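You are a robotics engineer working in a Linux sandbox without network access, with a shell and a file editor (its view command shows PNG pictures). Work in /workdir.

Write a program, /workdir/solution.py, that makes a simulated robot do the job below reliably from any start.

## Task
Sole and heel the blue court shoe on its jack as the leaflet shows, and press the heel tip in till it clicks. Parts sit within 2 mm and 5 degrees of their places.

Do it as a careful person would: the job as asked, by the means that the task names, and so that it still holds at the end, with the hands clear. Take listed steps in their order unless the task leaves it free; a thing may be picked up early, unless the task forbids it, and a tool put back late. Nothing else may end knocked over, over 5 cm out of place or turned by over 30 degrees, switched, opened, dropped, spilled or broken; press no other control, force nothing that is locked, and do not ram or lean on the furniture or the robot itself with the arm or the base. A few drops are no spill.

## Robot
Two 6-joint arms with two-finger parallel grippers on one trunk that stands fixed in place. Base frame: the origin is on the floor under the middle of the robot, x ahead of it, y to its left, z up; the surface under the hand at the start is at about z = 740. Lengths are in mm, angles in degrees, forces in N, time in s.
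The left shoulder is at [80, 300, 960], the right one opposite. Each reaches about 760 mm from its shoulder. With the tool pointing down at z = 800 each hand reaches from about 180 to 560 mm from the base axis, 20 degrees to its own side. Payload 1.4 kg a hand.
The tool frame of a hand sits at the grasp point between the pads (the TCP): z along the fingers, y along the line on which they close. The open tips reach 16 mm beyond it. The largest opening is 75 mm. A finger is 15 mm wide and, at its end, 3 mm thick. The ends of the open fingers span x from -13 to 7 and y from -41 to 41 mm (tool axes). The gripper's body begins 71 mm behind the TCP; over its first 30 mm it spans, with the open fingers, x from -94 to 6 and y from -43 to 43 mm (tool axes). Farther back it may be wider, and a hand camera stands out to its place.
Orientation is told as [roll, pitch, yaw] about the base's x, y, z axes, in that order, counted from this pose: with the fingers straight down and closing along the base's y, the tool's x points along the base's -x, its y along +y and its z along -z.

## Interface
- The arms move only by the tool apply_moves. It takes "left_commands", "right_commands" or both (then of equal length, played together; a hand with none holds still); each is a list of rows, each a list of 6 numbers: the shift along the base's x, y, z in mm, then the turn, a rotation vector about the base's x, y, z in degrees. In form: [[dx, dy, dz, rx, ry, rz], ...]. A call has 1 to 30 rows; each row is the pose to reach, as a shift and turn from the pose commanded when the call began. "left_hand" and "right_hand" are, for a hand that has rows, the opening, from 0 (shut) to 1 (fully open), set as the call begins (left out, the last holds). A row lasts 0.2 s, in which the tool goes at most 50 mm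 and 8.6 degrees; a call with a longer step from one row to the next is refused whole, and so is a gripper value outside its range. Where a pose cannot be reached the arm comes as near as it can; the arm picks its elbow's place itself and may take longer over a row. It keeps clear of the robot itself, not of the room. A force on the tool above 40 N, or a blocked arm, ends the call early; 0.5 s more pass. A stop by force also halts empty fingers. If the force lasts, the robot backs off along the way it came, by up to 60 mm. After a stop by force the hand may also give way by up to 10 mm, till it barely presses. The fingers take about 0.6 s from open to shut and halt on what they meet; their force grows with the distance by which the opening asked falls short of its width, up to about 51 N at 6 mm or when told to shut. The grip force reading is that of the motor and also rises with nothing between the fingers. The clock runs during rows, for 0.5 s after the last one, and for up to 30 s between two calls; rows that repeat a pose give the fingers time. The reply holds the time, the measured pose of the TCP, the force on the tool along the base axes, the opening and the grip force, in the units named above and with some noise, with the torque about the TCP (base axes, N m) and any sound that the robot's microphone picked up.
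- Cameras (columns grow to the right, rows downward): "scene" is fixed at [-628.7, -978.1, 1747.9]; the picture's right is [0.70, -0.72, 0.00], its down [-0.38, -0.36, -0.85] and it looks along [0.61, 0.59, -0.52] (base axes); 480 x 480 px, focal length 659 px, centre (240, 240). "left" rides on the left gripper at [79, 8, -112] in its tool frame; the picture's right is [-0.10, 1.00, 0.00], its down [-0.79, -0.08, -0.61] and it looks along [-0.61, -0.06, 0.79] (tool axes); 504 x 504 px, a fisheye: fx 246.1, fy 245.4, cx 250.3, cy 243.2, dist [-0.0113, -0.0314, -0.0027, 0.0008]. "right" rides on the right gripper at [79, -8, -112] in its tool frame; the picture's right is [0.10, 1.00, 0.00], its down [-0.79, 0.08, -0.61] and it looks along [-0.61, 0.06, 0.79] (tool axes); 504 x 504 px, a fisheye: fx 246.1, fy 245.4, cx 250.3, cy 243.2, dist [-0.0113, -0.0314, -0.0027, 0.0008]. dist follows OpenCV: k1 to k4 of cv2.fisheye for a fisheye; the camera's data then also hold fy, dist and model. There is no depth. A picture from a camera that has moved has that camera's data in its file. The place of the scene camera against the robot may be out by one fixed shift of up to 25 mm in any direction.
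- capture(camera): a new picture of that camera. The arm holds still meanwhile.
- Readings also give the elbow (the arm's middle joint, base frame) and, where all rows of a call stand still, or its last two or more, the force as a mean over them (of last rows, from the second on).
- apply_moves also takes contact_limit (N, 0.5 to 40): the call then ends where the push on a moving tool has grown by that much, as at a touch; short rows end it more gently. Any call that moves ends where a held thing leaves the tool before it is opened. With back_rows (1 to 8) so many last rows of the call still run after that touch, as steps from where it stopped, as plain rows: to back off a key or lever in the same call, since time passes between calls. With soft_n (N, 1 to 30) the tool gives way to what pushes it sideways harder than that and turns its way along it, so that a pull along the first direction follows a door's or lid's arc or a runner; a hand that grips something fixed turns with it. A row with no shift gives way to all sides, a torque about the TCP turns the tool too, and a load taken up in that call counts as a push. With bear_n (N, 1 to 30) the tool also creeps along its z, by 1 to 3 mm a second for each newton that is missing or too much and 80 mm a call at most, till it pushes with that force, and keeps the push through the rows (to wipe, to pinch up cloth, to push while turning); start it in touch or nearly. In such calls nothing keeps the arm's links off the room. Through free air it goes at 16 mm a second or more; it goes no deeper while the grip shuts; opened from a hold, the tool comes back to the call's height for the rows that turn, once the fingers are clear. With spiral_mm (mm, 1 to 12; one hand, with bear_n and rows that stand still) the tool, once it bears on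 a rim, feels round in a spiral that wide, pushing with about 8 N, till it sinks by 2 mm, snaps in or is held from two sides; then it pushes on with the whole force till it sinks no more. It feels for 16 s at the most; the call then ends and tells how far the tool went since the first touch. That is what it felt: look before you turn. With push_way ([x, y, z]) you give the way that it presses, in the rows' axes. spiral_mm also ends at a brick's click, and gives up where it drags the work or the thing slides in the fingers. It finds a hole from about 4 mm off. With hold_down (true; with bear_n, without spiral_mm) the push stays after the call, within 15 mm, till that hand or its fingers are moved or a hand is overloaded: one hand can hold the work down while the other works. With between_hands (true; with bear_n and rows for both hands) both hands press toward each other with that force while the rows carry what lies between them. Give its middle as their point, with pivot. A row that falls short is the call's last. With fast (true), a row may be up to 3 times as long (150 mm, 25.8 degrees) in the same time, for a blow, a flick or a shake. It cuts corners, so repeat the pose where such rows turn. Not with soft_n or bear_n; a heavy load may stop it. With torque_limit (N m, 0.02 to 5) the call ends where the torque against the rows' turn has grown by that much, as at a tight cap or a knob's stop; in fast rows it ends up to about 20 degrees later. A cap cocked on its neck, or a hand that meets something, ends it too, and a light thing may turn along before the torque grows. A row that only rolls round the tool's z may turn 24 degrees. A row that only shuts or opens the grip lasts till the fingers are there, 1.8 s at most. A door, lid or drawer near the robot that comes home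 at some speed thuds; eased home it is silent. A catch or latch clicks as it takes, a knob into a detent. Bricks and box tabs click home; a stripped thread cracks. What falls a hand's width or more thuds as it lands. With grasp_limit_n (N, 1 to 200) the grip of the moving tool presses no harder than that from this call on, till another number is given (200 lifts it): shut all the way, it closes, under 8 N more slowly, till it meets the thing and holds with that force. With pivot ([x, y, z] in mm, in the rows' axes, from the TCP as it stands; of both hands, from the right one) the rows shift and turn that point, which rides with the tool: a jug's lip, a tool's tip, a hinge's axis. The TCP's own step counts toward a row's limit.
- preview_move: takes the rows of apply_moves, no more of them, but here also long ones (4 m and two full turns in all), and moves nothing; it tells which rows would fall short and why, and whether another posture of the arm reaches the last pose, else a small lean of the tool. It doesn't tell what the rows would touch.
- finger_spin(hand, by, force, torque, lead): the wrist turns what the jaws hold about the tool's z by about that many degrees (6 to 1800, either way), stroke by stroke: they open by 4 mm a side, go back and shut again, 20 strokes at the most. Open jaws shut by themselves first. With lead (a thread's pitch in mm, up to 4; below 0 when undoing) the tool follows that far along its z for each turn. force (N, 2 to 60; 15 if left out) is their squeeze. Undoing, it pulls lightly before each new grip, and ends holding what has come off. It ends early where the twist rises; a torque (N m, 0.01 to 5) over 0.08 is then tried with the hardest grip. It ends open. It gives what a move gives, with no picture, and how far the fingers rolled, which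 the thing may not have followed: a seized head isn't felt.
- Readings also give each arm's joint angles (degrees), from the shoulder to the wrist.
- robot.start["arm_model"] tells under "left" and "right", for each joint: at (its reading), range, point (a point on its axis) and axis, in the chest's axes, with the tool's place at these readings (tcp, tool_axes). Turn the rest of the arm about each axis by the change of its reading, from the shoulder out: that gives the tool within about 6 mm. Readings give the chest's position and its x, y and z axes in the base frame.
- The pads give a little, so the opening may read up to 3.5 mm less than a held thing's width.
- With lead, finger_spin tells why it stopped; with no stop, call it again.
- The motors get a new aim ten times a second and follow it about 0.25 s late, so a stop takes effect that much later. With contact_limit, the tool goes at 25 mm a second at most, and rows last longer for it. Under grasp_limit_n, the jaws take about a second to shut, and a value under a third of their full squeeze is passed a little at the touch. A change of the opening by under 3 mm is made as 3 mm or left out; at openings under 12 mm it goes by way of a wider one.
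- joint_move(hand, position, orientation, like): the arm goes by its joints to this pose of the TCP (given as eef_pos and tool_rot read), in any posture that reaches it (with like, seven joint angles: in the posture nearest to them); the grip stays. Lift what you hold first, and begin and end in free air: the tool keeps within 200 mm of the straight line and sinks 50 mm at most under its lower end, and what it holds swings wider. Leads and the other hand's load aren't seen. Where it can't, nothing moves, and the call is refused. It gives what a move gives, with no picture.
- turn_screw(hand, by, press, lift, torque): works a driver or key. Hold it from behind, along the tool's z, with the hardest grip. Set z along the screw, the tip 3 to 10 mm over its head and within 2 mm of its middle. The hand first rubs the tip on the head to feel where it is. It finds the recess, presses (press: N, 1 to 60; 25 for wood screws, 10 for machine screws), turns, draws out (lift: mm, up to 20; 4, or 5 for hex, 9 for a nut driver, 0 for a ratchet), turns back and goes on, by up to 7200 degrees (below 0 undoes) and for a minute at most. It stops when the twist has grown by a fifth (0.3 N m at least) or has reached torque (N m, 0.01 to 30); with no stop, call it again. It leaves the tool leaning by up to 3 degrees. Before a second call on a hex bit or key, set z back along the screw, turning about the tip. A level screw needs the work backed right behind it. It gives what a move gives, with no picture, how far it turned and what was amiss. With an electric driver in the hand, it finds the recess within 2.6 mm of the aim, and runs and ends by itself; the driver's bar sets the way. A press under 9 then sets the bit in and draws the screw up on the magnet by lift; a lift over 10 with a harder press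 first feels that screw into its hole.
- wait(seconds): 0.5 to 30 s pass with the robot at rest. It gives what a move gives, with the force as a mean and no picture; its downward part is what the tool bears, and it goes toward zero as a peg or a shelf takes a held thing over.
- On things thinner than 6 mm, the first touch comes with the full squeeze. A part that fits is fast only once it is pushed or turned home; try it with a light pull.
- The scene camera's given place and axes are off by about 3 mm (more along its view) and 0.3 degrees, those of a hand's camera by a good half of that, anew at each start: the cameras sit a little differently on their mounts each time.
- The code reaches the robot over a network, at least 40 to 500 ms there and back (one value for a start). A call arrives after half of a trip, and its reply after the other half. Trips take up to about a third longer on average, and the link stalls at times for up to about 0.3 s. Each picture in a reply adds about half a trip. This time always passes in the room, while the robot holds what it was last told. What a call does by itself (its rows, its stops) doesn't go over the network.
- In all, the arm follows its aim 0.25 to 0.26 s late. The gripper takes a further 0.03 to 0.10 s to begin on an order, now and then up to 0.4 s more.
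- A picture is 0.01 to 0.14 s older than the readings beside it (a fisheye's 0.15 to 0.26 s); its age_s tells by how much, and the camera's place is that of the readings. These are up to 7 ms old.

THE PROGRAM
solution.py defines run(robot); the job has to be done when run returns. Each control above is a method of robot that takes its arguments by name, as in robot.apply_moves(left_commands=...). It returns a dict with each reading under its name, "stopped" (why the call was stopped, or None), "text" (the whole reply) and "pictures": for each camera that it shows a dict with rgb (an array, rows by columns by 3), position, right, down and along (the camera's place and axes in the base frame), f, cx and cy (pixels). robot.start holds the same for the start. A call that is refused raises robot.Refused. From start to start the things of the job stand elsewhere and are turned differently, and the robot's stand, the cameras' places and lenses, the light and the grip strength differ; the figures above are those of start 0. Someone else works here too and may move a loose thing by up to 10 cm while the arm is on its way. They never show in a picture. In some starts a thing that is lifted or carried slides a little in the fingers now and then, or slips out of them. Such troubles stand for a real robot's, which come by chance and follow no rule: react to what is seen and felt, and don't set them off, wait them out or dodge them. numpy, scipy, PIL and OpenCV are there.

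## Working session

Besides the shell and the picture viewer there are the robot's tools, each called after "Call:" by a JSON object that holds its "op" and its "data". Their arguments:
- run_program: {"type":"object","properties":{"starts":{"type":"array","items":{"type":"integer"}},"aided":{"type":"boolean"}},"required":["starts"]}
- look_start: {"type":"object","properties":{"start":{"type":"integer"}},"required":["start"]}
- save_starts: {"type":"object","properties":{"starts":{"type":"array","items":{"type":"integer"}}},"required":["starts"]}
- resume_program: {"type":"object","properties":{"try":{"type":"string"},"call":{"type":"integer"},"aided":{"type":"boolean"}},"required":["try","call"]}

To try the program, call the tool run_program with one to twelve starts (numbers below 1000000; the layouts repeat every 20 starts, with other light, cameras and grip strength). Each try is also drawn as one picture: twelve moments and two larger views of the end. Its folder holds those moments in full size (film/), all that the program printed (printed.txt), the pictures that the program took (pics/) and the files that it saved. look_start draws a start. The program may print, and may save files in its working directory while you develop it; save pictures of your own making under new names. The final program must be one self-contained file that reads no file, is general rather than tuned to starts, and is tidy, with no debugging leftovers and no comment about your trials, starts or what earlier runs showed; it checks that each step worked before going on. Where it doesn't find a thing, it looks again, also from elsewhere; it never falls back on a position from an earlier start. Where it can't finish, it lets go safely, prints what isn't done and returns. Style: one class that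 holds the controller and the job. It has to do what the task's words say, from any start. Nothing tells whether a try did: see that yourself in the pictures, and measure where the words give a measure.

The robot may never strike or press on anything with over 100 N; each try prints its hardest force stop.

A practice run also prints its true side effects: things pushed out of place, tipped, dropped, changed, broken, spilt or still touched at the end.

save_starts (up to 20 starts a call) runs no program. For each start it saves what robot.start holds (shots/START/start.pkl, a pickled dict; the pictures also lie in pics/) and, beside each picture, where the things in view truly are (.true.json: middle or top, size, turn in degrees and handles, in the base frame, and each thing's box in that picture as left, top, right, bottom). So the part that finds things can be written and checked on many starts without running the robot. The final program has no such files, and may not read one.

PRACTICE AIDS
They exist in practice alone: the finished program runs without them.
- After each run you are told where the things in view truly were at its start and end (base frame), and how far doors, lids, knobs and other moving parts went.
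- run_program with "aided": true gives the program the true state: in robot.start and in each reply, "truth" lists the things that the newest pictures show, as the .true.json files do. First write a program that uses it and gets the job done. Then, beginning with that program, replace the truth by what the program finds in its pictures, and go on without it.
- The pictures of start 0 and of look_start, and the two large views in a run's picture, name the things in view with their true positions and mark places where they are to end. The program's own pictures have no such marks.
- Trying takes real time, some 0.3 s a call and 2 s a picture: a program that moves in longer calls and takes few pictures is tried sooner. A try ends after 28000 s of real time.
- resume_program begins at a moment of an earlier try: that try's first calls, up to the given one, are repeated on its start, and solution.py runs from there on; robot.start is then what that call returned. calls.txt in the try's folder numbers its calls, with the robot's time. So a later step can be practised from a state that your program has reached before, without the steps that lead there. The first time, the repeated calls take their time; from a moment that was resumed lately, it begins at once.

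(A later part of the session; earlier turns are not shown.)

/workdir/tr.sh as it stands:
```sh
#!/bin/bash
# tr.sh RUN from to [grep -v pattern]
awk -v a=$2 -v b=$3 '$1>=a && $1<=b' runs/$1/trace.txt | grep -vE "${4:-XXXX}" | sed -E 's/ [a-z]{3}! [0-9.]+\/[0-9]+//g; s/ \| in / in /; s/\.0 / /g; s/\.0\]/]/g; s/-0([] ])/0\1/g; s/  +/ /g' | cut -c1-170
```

```bash
cd /workdir; ./tr.sh 021_start76 341 452 | grep -vE "^[0-9]+ +look.*(sho|boa)XX" | cut -c1-190 | head -170
```

```text
341 travel r [340 -300 970] miss [-1 2 -4] 0.5s
341 PICK tip left way [0.42 0.00 -0.91] close [0.00 1.00 0.00] at [-5 0 50] width 34.9
342 REPLY ['left hand out of reach, approached as far as the arm can: row 6 (row 6: the arm would meet']
342 MISHAP the left arm was stopped on its way
342 RETREAT
342 FIND tip
342 CONFIRM tip
343 anchor l [-0.4 -0.2 -0.3] False 0.9s
344 travel l [340 300 970] miss [3 1 -3] 0.5s
345 travel r [375 -230 790] miss [2 0 5] 0.0s
346 look r | | T [347 -185 762] t0 h-60
347 travel r [379 -142 808] miss [0 -3 2] 0.5s
348 look r | | T [347 -185 762] t0 h-60
349 travel r [380 -204 808] miss [-1 -1 -2] 0.5s
350 look r | | T [347 -185 762] t0 h-60
350 identify tip score 0.63/354 at [339 -188 768] t179 h65 4.9s
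351 look r tip 0.71/122 | at [340 -188 767] t179 h161 | T [347 -185 762] t0 h-60
351 ADVANCE tip
351 PICK tip right way [0.00 -0.42 0.91] close [-1.00 0.00 0.00] at [-1 -2 42] width 34.8
352 travel r [338 -191 828] miss [3 1 -1] 0.0s
353 look r tip 0.77/104 | at [340 -188 768] t179 h-118 | T [347 -185 762] t0 h-60
354 glide r [-2.1 -0.8 -1.3]
355 look r tip 0.77/108 | at [339 -188 768] t179 h-90 | T [347 -185 762] t0 h-60
356 fingers r 45.8 -> 45.9 0.0
357 glide r [-0.9 0.3 -0.3]
358 look r tip 0.72/107 | at [339 -188 768] t180 h-93 | T [347 -185 762] t0 h-60
359 glide r [-1.1 -0.5 0]
360 look r tip 0.67/107 | at [339 -188 768] t180 h-85 | T [347 -185 762] t0 h-60
361 fingers r 0 -> 31.7 55.9
362 slide r [0.1 -0.2 35] miss [0.1 0.7 1.2] F [1 0 -2]
363 look r tip 0.58/88 in [2 0.1 -0.5] [2 1 2] | T [348 -184 799] t1 h-59
363 ADVANCE tip
364 travel r [328 109 969] miss [2 -1 2] 0.7s
365 look l tip 0.55/50 in [2.1 0.1 -0.8] [1 1 1] | T [345 132 971] t85 h-57
366 look r tip 0.58/88 in [2.2 0.1 -0.8] [2 1 2] | T [345 132 971] t85 h-57
366 PICK tip left way [0.57 0.00 -0.82] close [0.00 1.00 0.00] at [-5 0 50] width 34.9
367 travel l [339 178 1003] miss [-1 -2 -1] 0.0s
368 look l tip 0.53/54 in [1.4 -0.1 8.8] [-108 -119 62] | T [345 132 970] t85 h-57
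369 look r tip 0.58/88 in [1.4 -0.1 8.8] [-108 -118 62] | T [344 132 970] t85 h-57
370 glide l [0 1.1 -2.2]
371 look l tip 0.62/55 in [1.3 -0.4 8.6] [-108 -118 62] | T [344 132 970] t85 h-58
372 look r tip 0.61/89 in [1.2 -0.3 8.6] [-108 -118 62] | T [344 132 970] t85 h-58
373 fingers l 45.9 -> 46 0.0
374 glide l [-1.2 -0.6 -0.4]
375 look l tip 0.75/56 in [1.1 -0.4 8.5] [-108 -118 62] | T [344 132 970] t85 h-58
376 look r tip 0.57/89 in [1 -0.4 8.6] [-108 -118 62] | T [344 132 970] t85 h-58
377 glide l [-0.5 0.9 0.7]
378 look l tip 0.76/58 in [1 -0.4 8.6] [-108 -118 62] | T [344 132 970] t85 h-58
379 look r tip 0.58/88 in [1 -0.4 8.7] [-108 -118 62] | T [344 132 970] t85 h-58
380 fingers l 0 -> 32.7 55.8
381 fingers r 44.3 -> 44.4 0.1
382 slide r [-24.1 -43.7 3.6] miss [-1.9 0.5 -2.4] F [1 1 -1]
383 look l tip 0.70/60 in [0.9 0 -1.8] [0 2 2] | T [343 132 970] t85 h-58
384 look r tip 0.57/89 in [0.8 0 -1.6] [0 1 2] | T [343 132 970] t85 h-58
384 ADVANCE tip
385 travel r [340 -300 970] miss [0 1 -1] 0.6s
385 FIT tip shoe
386 travel l [496 17 943] miss [-1 2 4] 0.9s
387 look l sho 0.65/24 tip 0.68/60 in [0.9 0.1 -1.6] [1 1 2] off [-0.7 0.6 40.7 -0.7 0.8 40.6] r[-0.3 0 0.5] | T [516 22 937] t179 h0
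388 glide l [-0.8 0.3 -0.8]
389 travel r [530 -58 877] miss [0 -4 5] 0.0s
390 look l tip 0.74/60 in [1 0.2 -1.6] [1 1 2] off [-1.1 -0.4 24.4 -1.1 -0.4 24.4] r[0 0.3 0] | T [515 21 921] t178 h-1
391 look r sho 0.52/26 tip 0.79/41 in [1.9 -1 -1.7] [0 0 3] off [-0.8 0.7 24.9 -0.8 0.9 24.5] r[-0.5 1.7 0.8] | T [515 21 921] t178 h-1
392 slide l [-0.2 -0.9 -6.1] miss [-1.4 2.4 -7.5] F [3 -2 -1]
393 look l tip 0.71/61 in [1.4 -0.5 -1.8] [0 0 3] off [-2.3 2.1 10.4 -2.3 2 10.3] r[-0.1 0.4 -0.1] | T [513 22 907] t179 h-1
394 look r tip 0.61/39 in [1.4 -0.5 -1.8] [0 1 3] off [-2.3 2.1 10.4 -2.3 2.1 10.2] r[0.1 0.4 0.1] | T [513 22 907] t179 h-1
394 THREAD tip
395 glide l [-2 -1.6 -1.8]
396 glide l [-0.1 0.7 0.7]
397 glide l [-0.1 0.7 -0.7]
398 glide l [-0.5 0.2 -0.2]
399 look l sho 0.55/19 tip 0.70/68 in [1.3 -0.3 -1.8] [0 1 3] off [-0.7 -0.6 14.3 -0.7 -0.7 14.4] r[0.2 -0.3 -0.5] | T [515 20 911] t179 h-1
400 look r tip 0.75/41 in [1.1 -0.3 -1.5] [0 1 3] off [-1.2 -0.5 14.6 -1.2 -0.7 14.6] r[0.3 -0.2 -0.8] | T [515 20 911] t179 h-1
401 glide l [-0.8 0 0.3]
402 glide l [-0.2 -0.2 1.8]
403 glide l [-0.6 0.7 -1.5]
404 glide l [-0.2 1 -1.1]
405 glide l [-0.5 0.2 -0.3]
406 look l sho 0.65/18 tip 0.71/68 in [1.1 -0.2 -1.5] [0 0 3] off [-0.5 -0.2 14 -0.5 -0.2 14] r[0 0 -0.2] | T [516 20 910] t179 h-1
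407 look r tip 0.76/41 in [1 -0.2 -1.4] [0 0 2] off [-0.7 -0.1 14.1 -0.7 -0.2 14.1] r[0 0 -0.3] | T [516 20 910] t179 h-1
408 slide l [0.6 0.1 -7.6] miss [0.3 -0.1 1.5] F [0 0 1]
409 look l tip 0.79/59 in [0.9 -0.2 -1.4] [0 1 2] off [0.1 -0.8 7.8 0.1 -0.8 7.8] r[-0.1 0 0] | T [516 20 904] t179 h0
410 look r tip 0.77/40 in [0.8 -0.3 -1.2] [-1 1 2] off [-0.2 -0.7 7.9 -0.2 -0.8 7.9] r[-0.2 0 -0.2] | T [516 20 904] t179 h0
410 PRESS left
411 push [489.6 16.2 903.2] F [0 0 10] 33.6
412 push [488.6 17.2 901.9] F [-2 1 13] 33.6
413 push [488.6 17.2 900.7] F [0 -1 18] 33.6
414 push [486.8 18.3 897.7] F [1 0 21] 33.6
415 push [486.2 18.5 894.1] F [0 -1 23] 33.6
416 REPLY ['stopped in row 3 (left hand): the arm was blocked; the commanded pose is now the measured ']
416 push [495 14 905] F [1 -1 2] 33.6
417 MISHAP the tip has not clicked
417 RETREAT
418 slide l [0 0 45] miss [-9.1 5.1 -10.7] F [-3 3 0]
418 FIND_IN_HAND tip
419 travel r [510 -81 911] miss [-2 2 1] 0.0s
420 look r sho 0.80/21 tip 0.75/38 in [0.8 -0.1 -1.1] [0 1 3] off [-11.7 2.8 33.4 -11.8 2.8 32.7] r[0.8 2.8 0.2] | T [505 22 930] t179 h-1
421 travel r [503 -54 886] miss [-1 -4 8] 0.0s
422 look r sho 0.82/22 tip 0.70/50 in [0.8 -0.2 -0.8] [0 1 3] off [-11.7 3.1 33.8 -11.7 3.2 33.1] r[1.1 2.6 0.2] | T [505 22 930] t179 h-1
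423 look l sho 0.70/22 tip 0.77/65 in [1 -0.2 -0.4] [-1 2 2] off [-11.7 2.6 34.1 -11.7 2.5 33.6] r[0.8 1.8 -0.3] | T [505 22 930] t179 h-1
423 identify tip score 0.64/152 at [497 20 923] t2 h-1 5.3s
424 look l sho 0.64/18 tip 0.81/62 in [0.9 0 -0.5] [-1 4 1] off [-11.3 2.5 33.9 -11.3 2.2 33.8] r[0.9 0.4 -1.4] | T [505 22 930] t179 h-1
425 look r sho 0.80/23 tip 0.70/50 in [0.9 -0.1 -0.4] [-1 4 1] off [-11.3 2.6 34.1 -11.3 2.3 34] r[1 0.4 -1.1] | T [505 22 930] t179 h-1
425 ADVANCE tip
426 travel r [340 -300 970] miss [4 0 3] 0.0s
426 FIT tip shoe
427 anchor l [-0.1 -0.5 0.5] False 0.9s
428 travel l [497 17 942] miss [-1 -1 5] 0.0s
429 look l sho 0.67/19 tip 0.77/62 in [0.9 -0.1 -0.4] [-1 4 1] off [-0.7 -0.6 41.3 -0.7 -0.6 41.5] r[0.1 -0.8 -0.3] | T [516 19 937] t180 h0
430 glide l [-1.9 0.2 -1.6]
431 travel r [528 -53 878] miss [-1 -4 6] 0.0s
432 look l sho 0.64/19 tip 0.79/62 in [0.8 -0.1 -0.5] [-1 4 1] off [-2.1 0.4 23.7 -2.1 0.3 23.6] r[0.2 0.3 -0.2] | T [514 20 920] t179 h0
433 look r sho 0.82/22 tip 0.81/41 in [0.8 -0.1 -0.4] [-1 4 1] off [-2.2 0.4 23.7 -2.2 0.3 23.6] r[0.1 0.3 -0.3] | T [514 20 920] t179 h0
434 slide l [2 -0.3 -4.8] miss [-0.8 0.1 0.2] F [0 0 0]
435 look l sho 0.57/19 tip 0.83/63 in [0.8 -0.1 -0.4] [-1 3 1] off [-1.1 0 19.2 -1.1 0 19] r[0.1 0.5 -0.2] | T [516 20 915] t179 h0
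436 look r tip 0.75/40 in [0.9 -0.1 -0.4] [-1 3 1] off [-1 0 19.2 -1 0 19] r[0.1 0.6 -0.2] | T [516 20 915] t179 h0
436 THREAD tip
437 glide l [-0.2 0.3 0]
438 look l sho 0.61/18 tip 0.81/63 in [0.8 -0.1 -0.4] [-1 3 1] off [-0.3 0.2 14.4 -0.3 0.2 14.4] r[-0.1 0.3 0] | T [516 20 910] t179 h0
439 look r tip 0.68/39 in [0.8 -0.2 -0.4] [-1 3 1] off [-0.4 0.2 14.5 -0.4 0.2 14.4] r[-0.2 0.3 0] | T [516 20 910] t179 h0
440 slide l [0.2 -0.3 -8] miss [0.2 0.4 1.9] F [0 -2 1]
441 look l tip 0.83/60 in [0.7 -0.2 -0.4] [-1 3 2] off [0.1 0.8 8 0.1 0.9 8] r[-0.2 0.1 0.3] | T [517 21 904] t179 h0
442 look r tip 0.85/37 in [0.7 -0.2 -0.3] [-1 3 1] off [-0.1 0.8 8.1 -0.1 0.8 8.1] r[-0.2 0.3 -0.1] | T [517 21 904] t179 h0
442 PRESS left
443 push [490.5 20.9 903.3] F [0 0 8] 33.6
444 push [490 22.4 901.9] F [-2 0 13] 33.6
445 push [489.5 21.8 901.1] F [0 0 16] 33.6
446 push [486.7 21.3 897.7] F [0 0 19] 33.6
447 push [486 21.2 896.7] F [1 -2 24] 33.6
448 push [485.1 22 890.7] F [1 -1 28] 33.6
449 MISHAP the tip has not clicked
449 RETREAT
450 slide l [0 0 45] miss [0.7 2 -0.3] F [-4 2 0]
450 FIND_IN_HAND tip
451 travel r [511 -50 920] miss [2 -5 -5] 0.0s
452 look r sho 0.83/19 tip 0.75/38 in [0.9 -0.1 -0.6] [0 5 3] off [-5.4 4.5 44.4 -5.4 5.2 44.3] r[0.9 0.2 2.5] | T [511 24 940] t179 h0
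```

```bash
cd /workdir; cat tracing.py; for d in runs/021_*; do echo $d; grep -E "PICK tip|PRESS|snap|clicked" $d/trace.txt | cut -c1-110; done
```

```text
"""dev only: a Cobbler that logs what it does to trace.txt and pickles estimates"""
from replay import *
import traceback
def f(a,d=1): return '['+' '.join(('%.'+str(d)+'f')%x for x in np.ravel(a))+']'
def where(k,T): return '%s t%.0f h%.0f'%(f(carry(T,core_of(k)),0),tilt(T),heading(T))
class Traced(Cobbler):
    def __init__(s,r):
        super().__init__(r); s.opened(); s.cur=None; s.tr={}
    def opened(s): s.out=open('trace.txt','w'); s.est=open('est.pk','wb'); s.t0=time.time()
    def say(s,*a): print(s.robot.n,*a,file=s.out,flush=True)
    def __getstate__(s): return {k:v for k,v in vars(s).items() if k not in('robot','out','est','lens','views')}
    def checkpoint(s): pickle.dump(s.__getstate__(),open(f'state{s.robot.n}.pk','wb'))
    def status(s):
        k=s.cur
        if k not in s.poses: return ''
        if k in s.holder_of:
            T=inverse(s.grip)@inverse(s.poses[k]) if hasattr(s,'grip') else np.eye(4); o='in %s %s'%(f(carry(T,13*Z)-13*Z),f(rotation_vector(T),0))
        else: o='at '+where(k,s.pose(k))
        if np.abs(s.offsets(k)[:,:2]).max()<25: o+=' off %s r%s'%(f(s.offsets(k)),f(rotation_vector(inverse(s.pose('shoe'))@s.pose(k))))
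        return o
    def observe(s,view,hand,name,loose=False):
        v=super().observe(view,hand,name,loose)
        if (v.points>12 and (not v.good or name in('shoe',s.cur))) or loose: s.fits.append('%s%s %.2f/%d'%(name[:3],'' if v.good else '!',v.quality,v.points))
        return v
    def look(s,hand,loose=None):
        t=time.process_time(); s.fits=[]; r=super().look(hand,loose); tr=truths(s.robot.last).get(s.cur)
        s.say(' look',hand[0],' '.join(s.fits),'|',s.status(),'| T %s t%.0f h%.0f'%(f(tr['centre']),tr.get('tilt',0),tr['yaw']%360-180) if tr else '')
        v=s.views[-1]; pickle.dump((s.robot.n,hand,v.pose,{k:s.pose(k) for k in [*s.poses,*SIDE]},v.balls,dict(s.opening),dict(s.q),dict(s.lag),s.state.copy(),s.cur),s.est); s.est.flush()
        return r
    def note(s,o):
        super().note(o); x=[l for l in o['text'].split('\n') if not l.startswith(('clock','left_','right_','left joints','right joints','chest','stops so far')) and l]
        if x: s.say('  REPLY',[y[:90] for y in x])
    def glide(s,hand,goal,way=Z):
        super().glide(hand,goal,way); s.say('  glide',hand[0],f(s.pose(hand)[:3,3]-goal[:3,3]))
    def slide(s,hand,goal,step=6):
        a=s.pose(hand); super().slide(hand,goal,step); s.say('  slide',hand[0],f(goal[:3,3]-a[:3,3]),'miss',f(s.pose(hand)[:3,3]-goal[:3,3]),'F',f(s.reply[hand+'_wrist_force'],0))
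    def try_travel(s,hand,goal,opening=None):
        t=time.process_time(); r=super().try_travel(hand,goal,opening); s.say(' travel',hand[0],f(goal[:3,3],0),'miss '+f(s.pose(hand)[:3,3]-goal[:3,3],0) if r else 'NO WAY','%.1fs'%(time.process_time()-t)); return r
    def set_fingers(s,hand,o):
        super().set_fingers(hand,o); s.say(' fingers',hand[0],'%.1f ->'%o,s.opening[hand],s.reply[hand+'_finger_force'])
    def identify(s,name,spots,square=False,hints=()):
        t=time.process_time(); r=super().identify(name,spots,square,hints); s.say(' identify',name,r and 'score %.2f/%d at %s'%(r.score,r.points,where(name,r.pose)),'%.1fs'%(time.process_time()-t)); return r
    def pick(s,name,hand,grip,width):
        s.grip=grip; s.say('PICK',name,hand,'way',f(grip[:3,2],2),'close',f(grip[:3,1],2),'at',f(carry(grip,13*Z),0),'width %.1f'%width); return super().pick(name,hand,grip,width)
    def fit(s,name,base,seat): s.say('FIT',name,base); return super().fit(name,base,seat)
    def send(s,hand,aims,opening=None):
        r=super().send(hand,aims,opening)
        if getattr(s,'pressing',0): s.say('   push',f(s.pose(hand)[:3,3]),'F',f(s.reply[hand+'_wrist_force'],0),s.opening[hand])
        return r
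    def anchor(s,hand):
        a=s.pose(hand); t=s.reply['clock']; super().anchor(hand); s.say(' anchor',hand[0],f(s.pose(hand)[:3,3]-a[:3,3]),hand in s.adrift,'%.1fs'%(s.reply['clock']-t))
    def press(s,hand): s.say('PRESS',hand); return super().press(hand)
    def push(s,hand,forces):
        s.pressing=1
        try: return super().push(hand,forces)
        finally: s.pressing=0
    def advance(s,name):
        s.checkpoint(); s.say('ADVANCE',name)
        try: return super().advance(name)
        except (RuntimeError,s.robot.Refused) as e: s.say('MISHAP',e); raise
    def mount(s,name): s.cur=name; s.checkpoint(); s.say('MOUNT',name,'clock',s.reply['clock'],'real %.0f'%(time.time()-s.t0)); return super().mount(name)
def announce(n):
    def g(s,*a,**k):
        s.say(n.upper(),*[x for x in a if isinstance(x,str)]); return getattr(Cobbler,n)(s,*a,**k)
    setattr(Traced,n,g)
for n in ('set_down','put_aside','find','confirm','find_in_hand','retreat','clear_hands','release','thread'): announce(n)
def guarded(c,job):
    try: job()
    except Overtime: print('dev cap'); c.say('OVERTIME')
    except Exception: t=traceback.format_exc(); c.say(t); print(t[-300:])
    c.say('END clock',c.reply['clock'],'real %.0f'%(time.time()-c.t0))
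def resumed(robot,run,n):
    c=Traced.__new__(Traced); c.__dict__.update(pickle.load(open(f'/workdir/runs/{run}/state{n}.pk','rb'))); c.robot=Logged(robot); c.robot.n=n
    c.opened(); c.views=[]; c.lens=prepare(unpack(pickle.load(open(f'/workdir/runs/{run}/log.pk','rb'))[2])['pictures']['left']) if 0 else prepare(pickle.load(open('/workdir/shots/0/start.pkl','rb'))['pictures']['left']); return c
runs/021_start60
313 PICK tip right way [0.00 0.09 1.00] close [-1.00 0.00 0.00] at [-1 0 44] width 34.8
322 PICK tip right way [0.00 0.09 1.00] close [-1.00 0.00 0.00] at [-1 0 44] width 34.8
338 PICK tip left way [0.64 0.00 -0.77] close [0.00 1.00 0.00] at [-5 0 51] width 34.9
380 PRESS left
383   REPLY ['head pan, tilt: [-8.8, 64.5]', 'heard: snap']
runs/021_start61
299 PICK tip right way [0.97 -0.00 -0.26] close [-0.00 -1.00 0.00] at [6 -0 59] width 34.9
320 PICK tip right way [0.26 0.00 -0.97] close [0.00 1.00 0.00] at [-6 0 49] width 34.9
353 PRESS right
355   REPLY ['heard: snap']
runs/021_start62
369 PICK tip right way [-0.00 -0.57 -0.82] close [-1.00 0.00 0.00] at [-1 -6 50] width 34.8
418 PICK tip left way [0.50 0.00 -0.87] close [0.00 1.00 0.00] at [-5 0 50] width 34.9
454 PRESS left
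457   REPLY ['heard: snap']
runs/021_start63
307 PICK tip right way [0.34 0.00 -0.94] close [0.00 1.00 0.00] at [-5 0 49] width 34.9
348 PRESS right
351   REPLY ['heard: snap']
runs/021_start66
372 PICK tip right way [-0.71 0.00 -0.71] close [-0.00 -1.00 0.00] at [-9 0 51] width 34.9
416 PICK tip left way [0.64 0.00 -0.77] close [0.00 1.00 0.00] at [-5 0 51] width 34.9
449 PRESS left
452   REPLY ['heard: snap', 'stopped in row 6 (left hand): the arm was blocked; the commanded pose is now the 
runs/021_start67
315 PICK tip right way [0.09 0.00 -1.00] close [0.00 1.00 0.00] at [-7 0 48] width 34.9
394 PICK tip right way [0.57 0.00 -0.82] close [0.00 1.00 0.00] at [-5 0 50] width 34.9
431 PRESS right
434   REPLY ['heard: snap']
runs/021_start68
335 PICK tip right way [-0.00 -0.00 1.00] close [0.00 1.00 0.00] at [-6 0 44] width 34.9
350 PICK tip left way [-0.00 -0.79 -0.61] close [1.00 -0.00 0.00] at [-1 -2 51] width 34.8
390 PRESS left
393   REPLY ['heard: snap']
runs/021_start72
355 PICK tip right way [-0.46 0.00 -0.89] close [-0.00 -1.00 0.00] at [-9 0 50] width 34.9
436 PICK tip left way [0.34 0.00 -0.94] close [0.00 1.00 0.00] at [-5 0 49] width 34.9
446 PICK tip right way [-0.00 -0.00 1.00] close [0.00 1.00 0.00] at [-6 0 44] width 34.9
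461 PICK tip left way [-0.00 -0.68 -0.74] close [1.00 -0.00 0.00] at [-1 -2 51] width 34.8
502 PRESS left
509 MISHAP the tip has not clicked
521 PICK tip right way [-0.09 0.00 -1.00] close [-0.00 -1.00 0.00] at [-7 -0 48] width 34.9
550 PICK tip left way [0.26 0.00 -0.97] close [0.00 1.00 0.00] at [-6 0 49] width 34.9
590 PRESS left
593   REPLY ['heard: snap']
runs/021_start75
288 PICK tip right way [-0.09 0.00 -1.00] close [-0.00 -1.00 0.00] at [-7 -0 48] width 34.9
322 PICK tip left way [0.46 0.00 -0.89] close [0.00 1.00 0.00] at [-5 0 50] width 34.9
355 PRESS left
358   REPLY ['heard: snap']
runs/021_start76
304 PICK tip right way [-0.42 0.00 -0.91] close [-0.00 -1.00 0.00] at [-9 0 50] width 34.9
341 PICK tip left way [0.42 0.00 -0.91] close [0.00 1.00 0.00] at [-5 0 50] width 34.9
351 PICK tip right way [0.00 -0.42 0.91] close [-1.00 0.00 0.00] at [-1 -2 42] width 34.8
366 PICK tip left way [0.57 0.00 -0.82] close [0.00 1.00 0.00] at [-5 0 50] width 34.9
410 PRESS left
417 MISHAP the tip has not clicked
442 PRESS left
449 MISHAP the tip has not clicked
480 PRESS left
487 MISHAP the tip has not clicked
524 PRESS left
531 MISHAP the tip has not clicked
606 PICK tip right way [0.50 0.00 -0.87] close [0.00 1.00 0.00] at [-5 0 50] width 34.9
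744 PICK tip right way [-0.09 0.00 1.00] close [0.00 -1.00 0.00] at [-7 -0 44] width 34.9
758 PICK tip left way [-0.00 -0.79 -0.61] close [1.00 -0.00 0.00] at [-1 -2 51] width 34.8
runs/021_start77
341 PICK tip right way [-0.64 0.00 -0.77] close [-0.00 -1.00 0.00] at [-9 0 51] width 34.9
385 PICK tip left way [0.38 0.00 -0.92] close [0.00 1.00 0.00] at [-5 0 49] width 34.9
396 PICK tip left way [0.38 0.00 -0.92] close [0.00 1.00 0.00] at [-5 0 49] width 34.9
406 PICK tip right way [0.00 0.00 1.00] close [0.00 -1.00 0.00] at [-8 -0 44] width 34.9
421 PICK tip left way [-0.00 -0.61 -0.79] close [1.00 -0.00 0.00] at [-1 -2 50] width 34.8
470 PRESS left
477 MISHAP the tip has not clicked
511 PRESS left
518 MISHAP the tip has not clicked
552 PICK tip right way [0.54 0.00 -0.84] close [0.00 1.00 0.00] at [-5 0 50] width 34.9
736 PICK tip left way [0.42 0.00 -0.91] close [0.00 1.00 0.00] at [-5 0 50] width 34.9
769 PRESS left
776 MISHAP the tip has not clicked
806 PRESS left
813 MISHAP the tip has not clicked
runs/021_start79
295 PICK tip right way [-0.26 0.00 -0.97] close [-0.00 -1.00 0.00] at [-8 0 49] width 34.9
325 PICK tip right way [0.26 0.00 -0.97] close [0.00 1.00 0.00] at [-6 0 49] width 34.9
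357 PRESS right
360   REPLY ['heard: snap']
```

```bash
cd /workdir; ./tr.sh 021_start75 348 366 | cut -c1-190; ./tr.sh 021_start72 495 512 | cut -c1-190; ./tr.sh 021_start72 584 600 | cut -c1-190;  ./tr.sh 021_start77 464 480 | cut -c1-190
```

```text
348 look r tip 0.74/35 in [2.7 0.1 0.5] [0 0 0] off [-0.3 -0.4 14.1 -0.3 -0.5 14] r[0.2 0.4 -0.2] | T [566 121 898] t1 h0
349 slide l [0.1 0.4 -7.6] miss [-0.5 -0.4 4.4] F [2 -2 1]
350 look l tip 0.79/58 in [2.8 0.1 0.4] [0 0 0] off [-0.2 0.3 11 -0.2 0.4 11] r[0.2 0.1 0.5] | T [566 121 895] t1 h0
351 look r tip 0.75/35 in [2.8 0.1 0.4] [1 0 0] off [-0.2 0.3 11 -0.2 0.4 11] r[0.3 0.1 0.4] | T [566 121 895] t1 h0
352 push [570.5 117.3 913.7] F [-2 1 3] 33.6
353 push [570.6 118.3 909.8] F [-2 -1 7] 33.6
354 look l tip 0.79/59 in [2.7 0.1 0.4] [0 0 0] off [-0.4 0.5 6.7 -0.4 0.7 6.6] r[0.1 0.6 0.9] | T [567 121 890] t1 h0
355 look r tip 0.70/34 in [2.8 0.2 0.2] [1 0 0] off [-0.1 0.4 6.5 -0.1 0.7 6.3] r[0.3 0.7 0.9] | T [567 121 890] t1 h0
355 PRESS left
356 push [571 117.8 909.3] F [-2 -1 10] 33.6
357 push [570.6 118 907.3] F [-1 -1 15] 33.6
358 REPLY ['heard: snap']
358 push [569.3 118.4 902.8] F [-1 -1 18] 33.6
359 RELEASE tip
360 fingers l 44.6 -> 44.5 0.1
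361 slide l [0 0 35] miss [2.5 -0.1 0.4] F [2 -1 1]
362 look l tip 0.87/70 | at [583 117 890] t1 h-1 off [0.2 0.4 0.5 0.2 0.5 0.5] r[0.9 0 0.5] | T [566 120 884] t1 h0
363 look r tip 0.69/54 | at [584 117 890] t1 h-1 off [0.4 0.4 0.3 0.4 0.4 0.3] r[0.9 0 0.3] | T [566 120 884] t1 h0
363 ADVANCE tip
363 CLEAR_HANDS
363 RETREAT
364 travel l [340 300 970] miss [-5 -2 -8] 0.0s
365 travel r [340 -300 970] miss [2 3 1] 0.0s
365 END clock 625 real 1435
495 look l tip 0.66/69 in [0.2 0 0] [0 0 -1] off [-0.4 -0.5 14.2 -0.5 -0.6 14.1] r[0.2 0.4 -0.3] | T [466 21 910] t179 h-1
496 look r tip 0.73/62 in [0.3 0.1 -0.1] [0 0 -1] off [-0.5 -0.6 14.2 -0.5 -0.7 14.1] r[0.2 0.4 -0.4] | T [466 21 910] t179 h-1
497 glide l [0.3 -0.5 0.1]
498 look l tip 0.67/70 in [0.3 0 0] [0 0 -1] off [0.2 -0.7 14.7 0.2 -0.7 14.6] r[0.1 0.2 0] | T [467 21 910] t179 h0
499 look r tip 0.81/60 in [0.3 0 0] [0 0 -1] off [0.2 -0.7 14.7 0.2 -0.7 14.6] r[0.1 0.2 0] | T [467 21 910] t179 h0
500 slide l [-0.3 0.7 -8.1] miss [0.4 -0.7 0.6] F [1 0 0]
501 look l sho 0.59/15 tip 0.75/56 in [0.3 -0.2 -0.1] [0 0 -1] off [0.6 -1 7.3 0.6 -0.9 7.3] r[0.4 -0.3 0] | T [467 21 903] t179 h0
502 look r tip 0.69/57 in [0.2 -0.1 0.1] [0 0 -1] off [0.5 -0.6 7.4 0.5 -0.7 7.4] r[0.4 -0.2 -0.3] | T [467 21 903] t179 h0
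502 PRESS left
503 push [460.8 26.5 902.7] F [0 0 10] 33.4
504 push [458.6 25.7 901.5] F [0 0 14] 33.4
505 push [457.8 25.9 900.6] F [-1 1 16] 33.4
506 push [456.2 26.6 898.4] F [0 0 21] 33.4
507 push [455.4 26.8 894.2] F [-2 1 23] 33.4
508 push [455.2 27 892.1] F [1 1 28] 33.4
509 MISHAP the tip has not clicked
509 RETREAT
510 slide l [0 0 45] miss [0.4 0.2 -2.8] F [0 0 -2]
510 FIND_IN_HAND tip
511 travel r [481 -75 907] miss [-3 3 -9] 0.0s
512 look r tip 0.83/65 in [0.1 0.5 1.1] [1 0 -1] off [-3.9 1.6 43.8 -3.9 1.6 43.5] r[0.1 1.1 -0.1] | T [463 22 939] t178 h-1
584 slide l [0 -0.2 -8.7] miss [0.2 0.2 4.6] F [3 -2 2]
585 look l tip 0.79/67 in [-0.4 -0.1 1.7] [-2 -1 0] off [0.1 0.1 10.9 0.1 0.2 10.9] r[-0.6 -0.1 0.3] | T [467 20 894] t1 h0
586 look r tip 0.76/57 in [-1.7 0.5 0.7] [-2 -1 0] off [-0.8 -0.5 9.5 -0.8 -0.5 9.5] r[-0.8 -0.1 0] | T [467 20 894] t1 h0
587 push [455.5 16.5 912.6] F [0 0 5] 33.6
588 push [455.2 15.9 909] F [2 -2 10] 33.6
589 look l tip 0.79/75 in [-2.9 0.1 1.4] [0 7 1] off [0.5 0.4 4.8 0.4 0.6 7] r[0.9 -8 0.9] | T [467 20 890] t1 h0
590 look r tip 0.54/46 in [-2.8 0.1 1.4] [-1 7 0] off [0.5 0.4 4.8 0.4 0.5 7] r[0.7 -7.8 0.6] | T [467 20 890] t1 h0
590 PRESS left
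591 push [455.3 15.9 908.7] F [-1 1 10] 33.6
592 push [455.1 15.9 906.9] F [-1 1 14] 33.6
593 REPLY ['heard: snap']
593 push [454.7 15.8 902.3] F [2 -1 18] 33.6
594 RELEASE tip
595 fingers l 44.6 -> 44.6 0.0
596 slide l [0 0 35] miss [0.1 -0.5 1] F [-2 0 -2]
597 look l tip 0.84/71 | at [464 16 890] t1 h-1 off [0.2 0 1 0.2 -0.1 1] r[-0.4 -0.1 -0.2] | T [466 20 884] t1 h0
598 look r tip 0.92/77 | at [464 16 890] t1 h-1 off [0 0 0.9 0 0 0.8] r[0 0.3 0] | T [466 20 884] t1 h0
598 ADVANCE tip
598 CLEAR_HANDS
598 RETREAT
599 travel l [340 300 970] miss [3 2 -1] 0.0s
600 travel r [340 -300 970] miss [0 3 -6] 0.0s
600 END clock 1163.8 real 2255
464 glide l [-0.1 0.9 0.1]
465 glide l [0.8 0.1 -0.7]
466 look l sho 0.72/24 tip 0.69/69 in [-0.9 0.1 1.4] [0 1 0] off [0.2 -0.9 13.6 0.2 -1 13.6] r[-0.1 -0.1 -0.1] | T [516 19 909] t180 h1
467 look r tip 0.77/54 in [-0.8 0.1 1.4] [1 1 0] off [0.2 -1 13.6 0.2 -1 13.6] r[-0.1 -0.1 0] | T [516 19 909] t180 h1
468 slide l [-0.1 1 -7.1] miss [-0.7 -0.6 -1.9] F [4 -1 0]
469 look l tip 0.68/60 in [-0.9 0.1 1.3] [1 1 0] off [-0.7 -0.8 4.8 -0.7 -0.7 4.8] r[0 0 0.2] | T [516 19 901] t180 h1
470 look r tip 0.66/50 in [-0.9 0 1.4] [1 1 0] off [-0.7 -0.6 4.9 -0.7 -0.5 4.9] r[0 0 0.4] | T [516 19 901] t180 h1
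470 PRESS left
471 push [503.3 34.5 902.6] F [-2 1 9] 33.3
472 push [502.5 33.5 901.3] F [2 0 15] 33.3
473 push [502.8 36 900] F [-2 0 18] 33.3
474 push [501.3 36.3 897.3] F [-2 1 21] 33.3
475 push [500.8 35.7 895.9] F [1 0 25] 33.3
476 REPLY ['stopped in row 3 (left hand): the arm was blocked; the commanded pose is now the measured ']
476 push [505.2 30.1 904.6] F [-2 0 2] 33.3
477 MISHAP the tip has not clicked
477 RETREAT
478 slide l [0 0 45] miss [-5.8 6 -13.8] F [-4 0 0]
478 FIND_IN_HAND tip
479 travel r [543 -48 920] miss [-2 -5 4] 0.0s
480 look r sho 0.73/18 tip 0.75/62 in [-1.4 0.5 1.7] [1 2 -1] off [-9.8 8 30.5 -9.8 7.8 30] r[1.8 1.7 -0.7] | T [507 27 926] t176 h0
```

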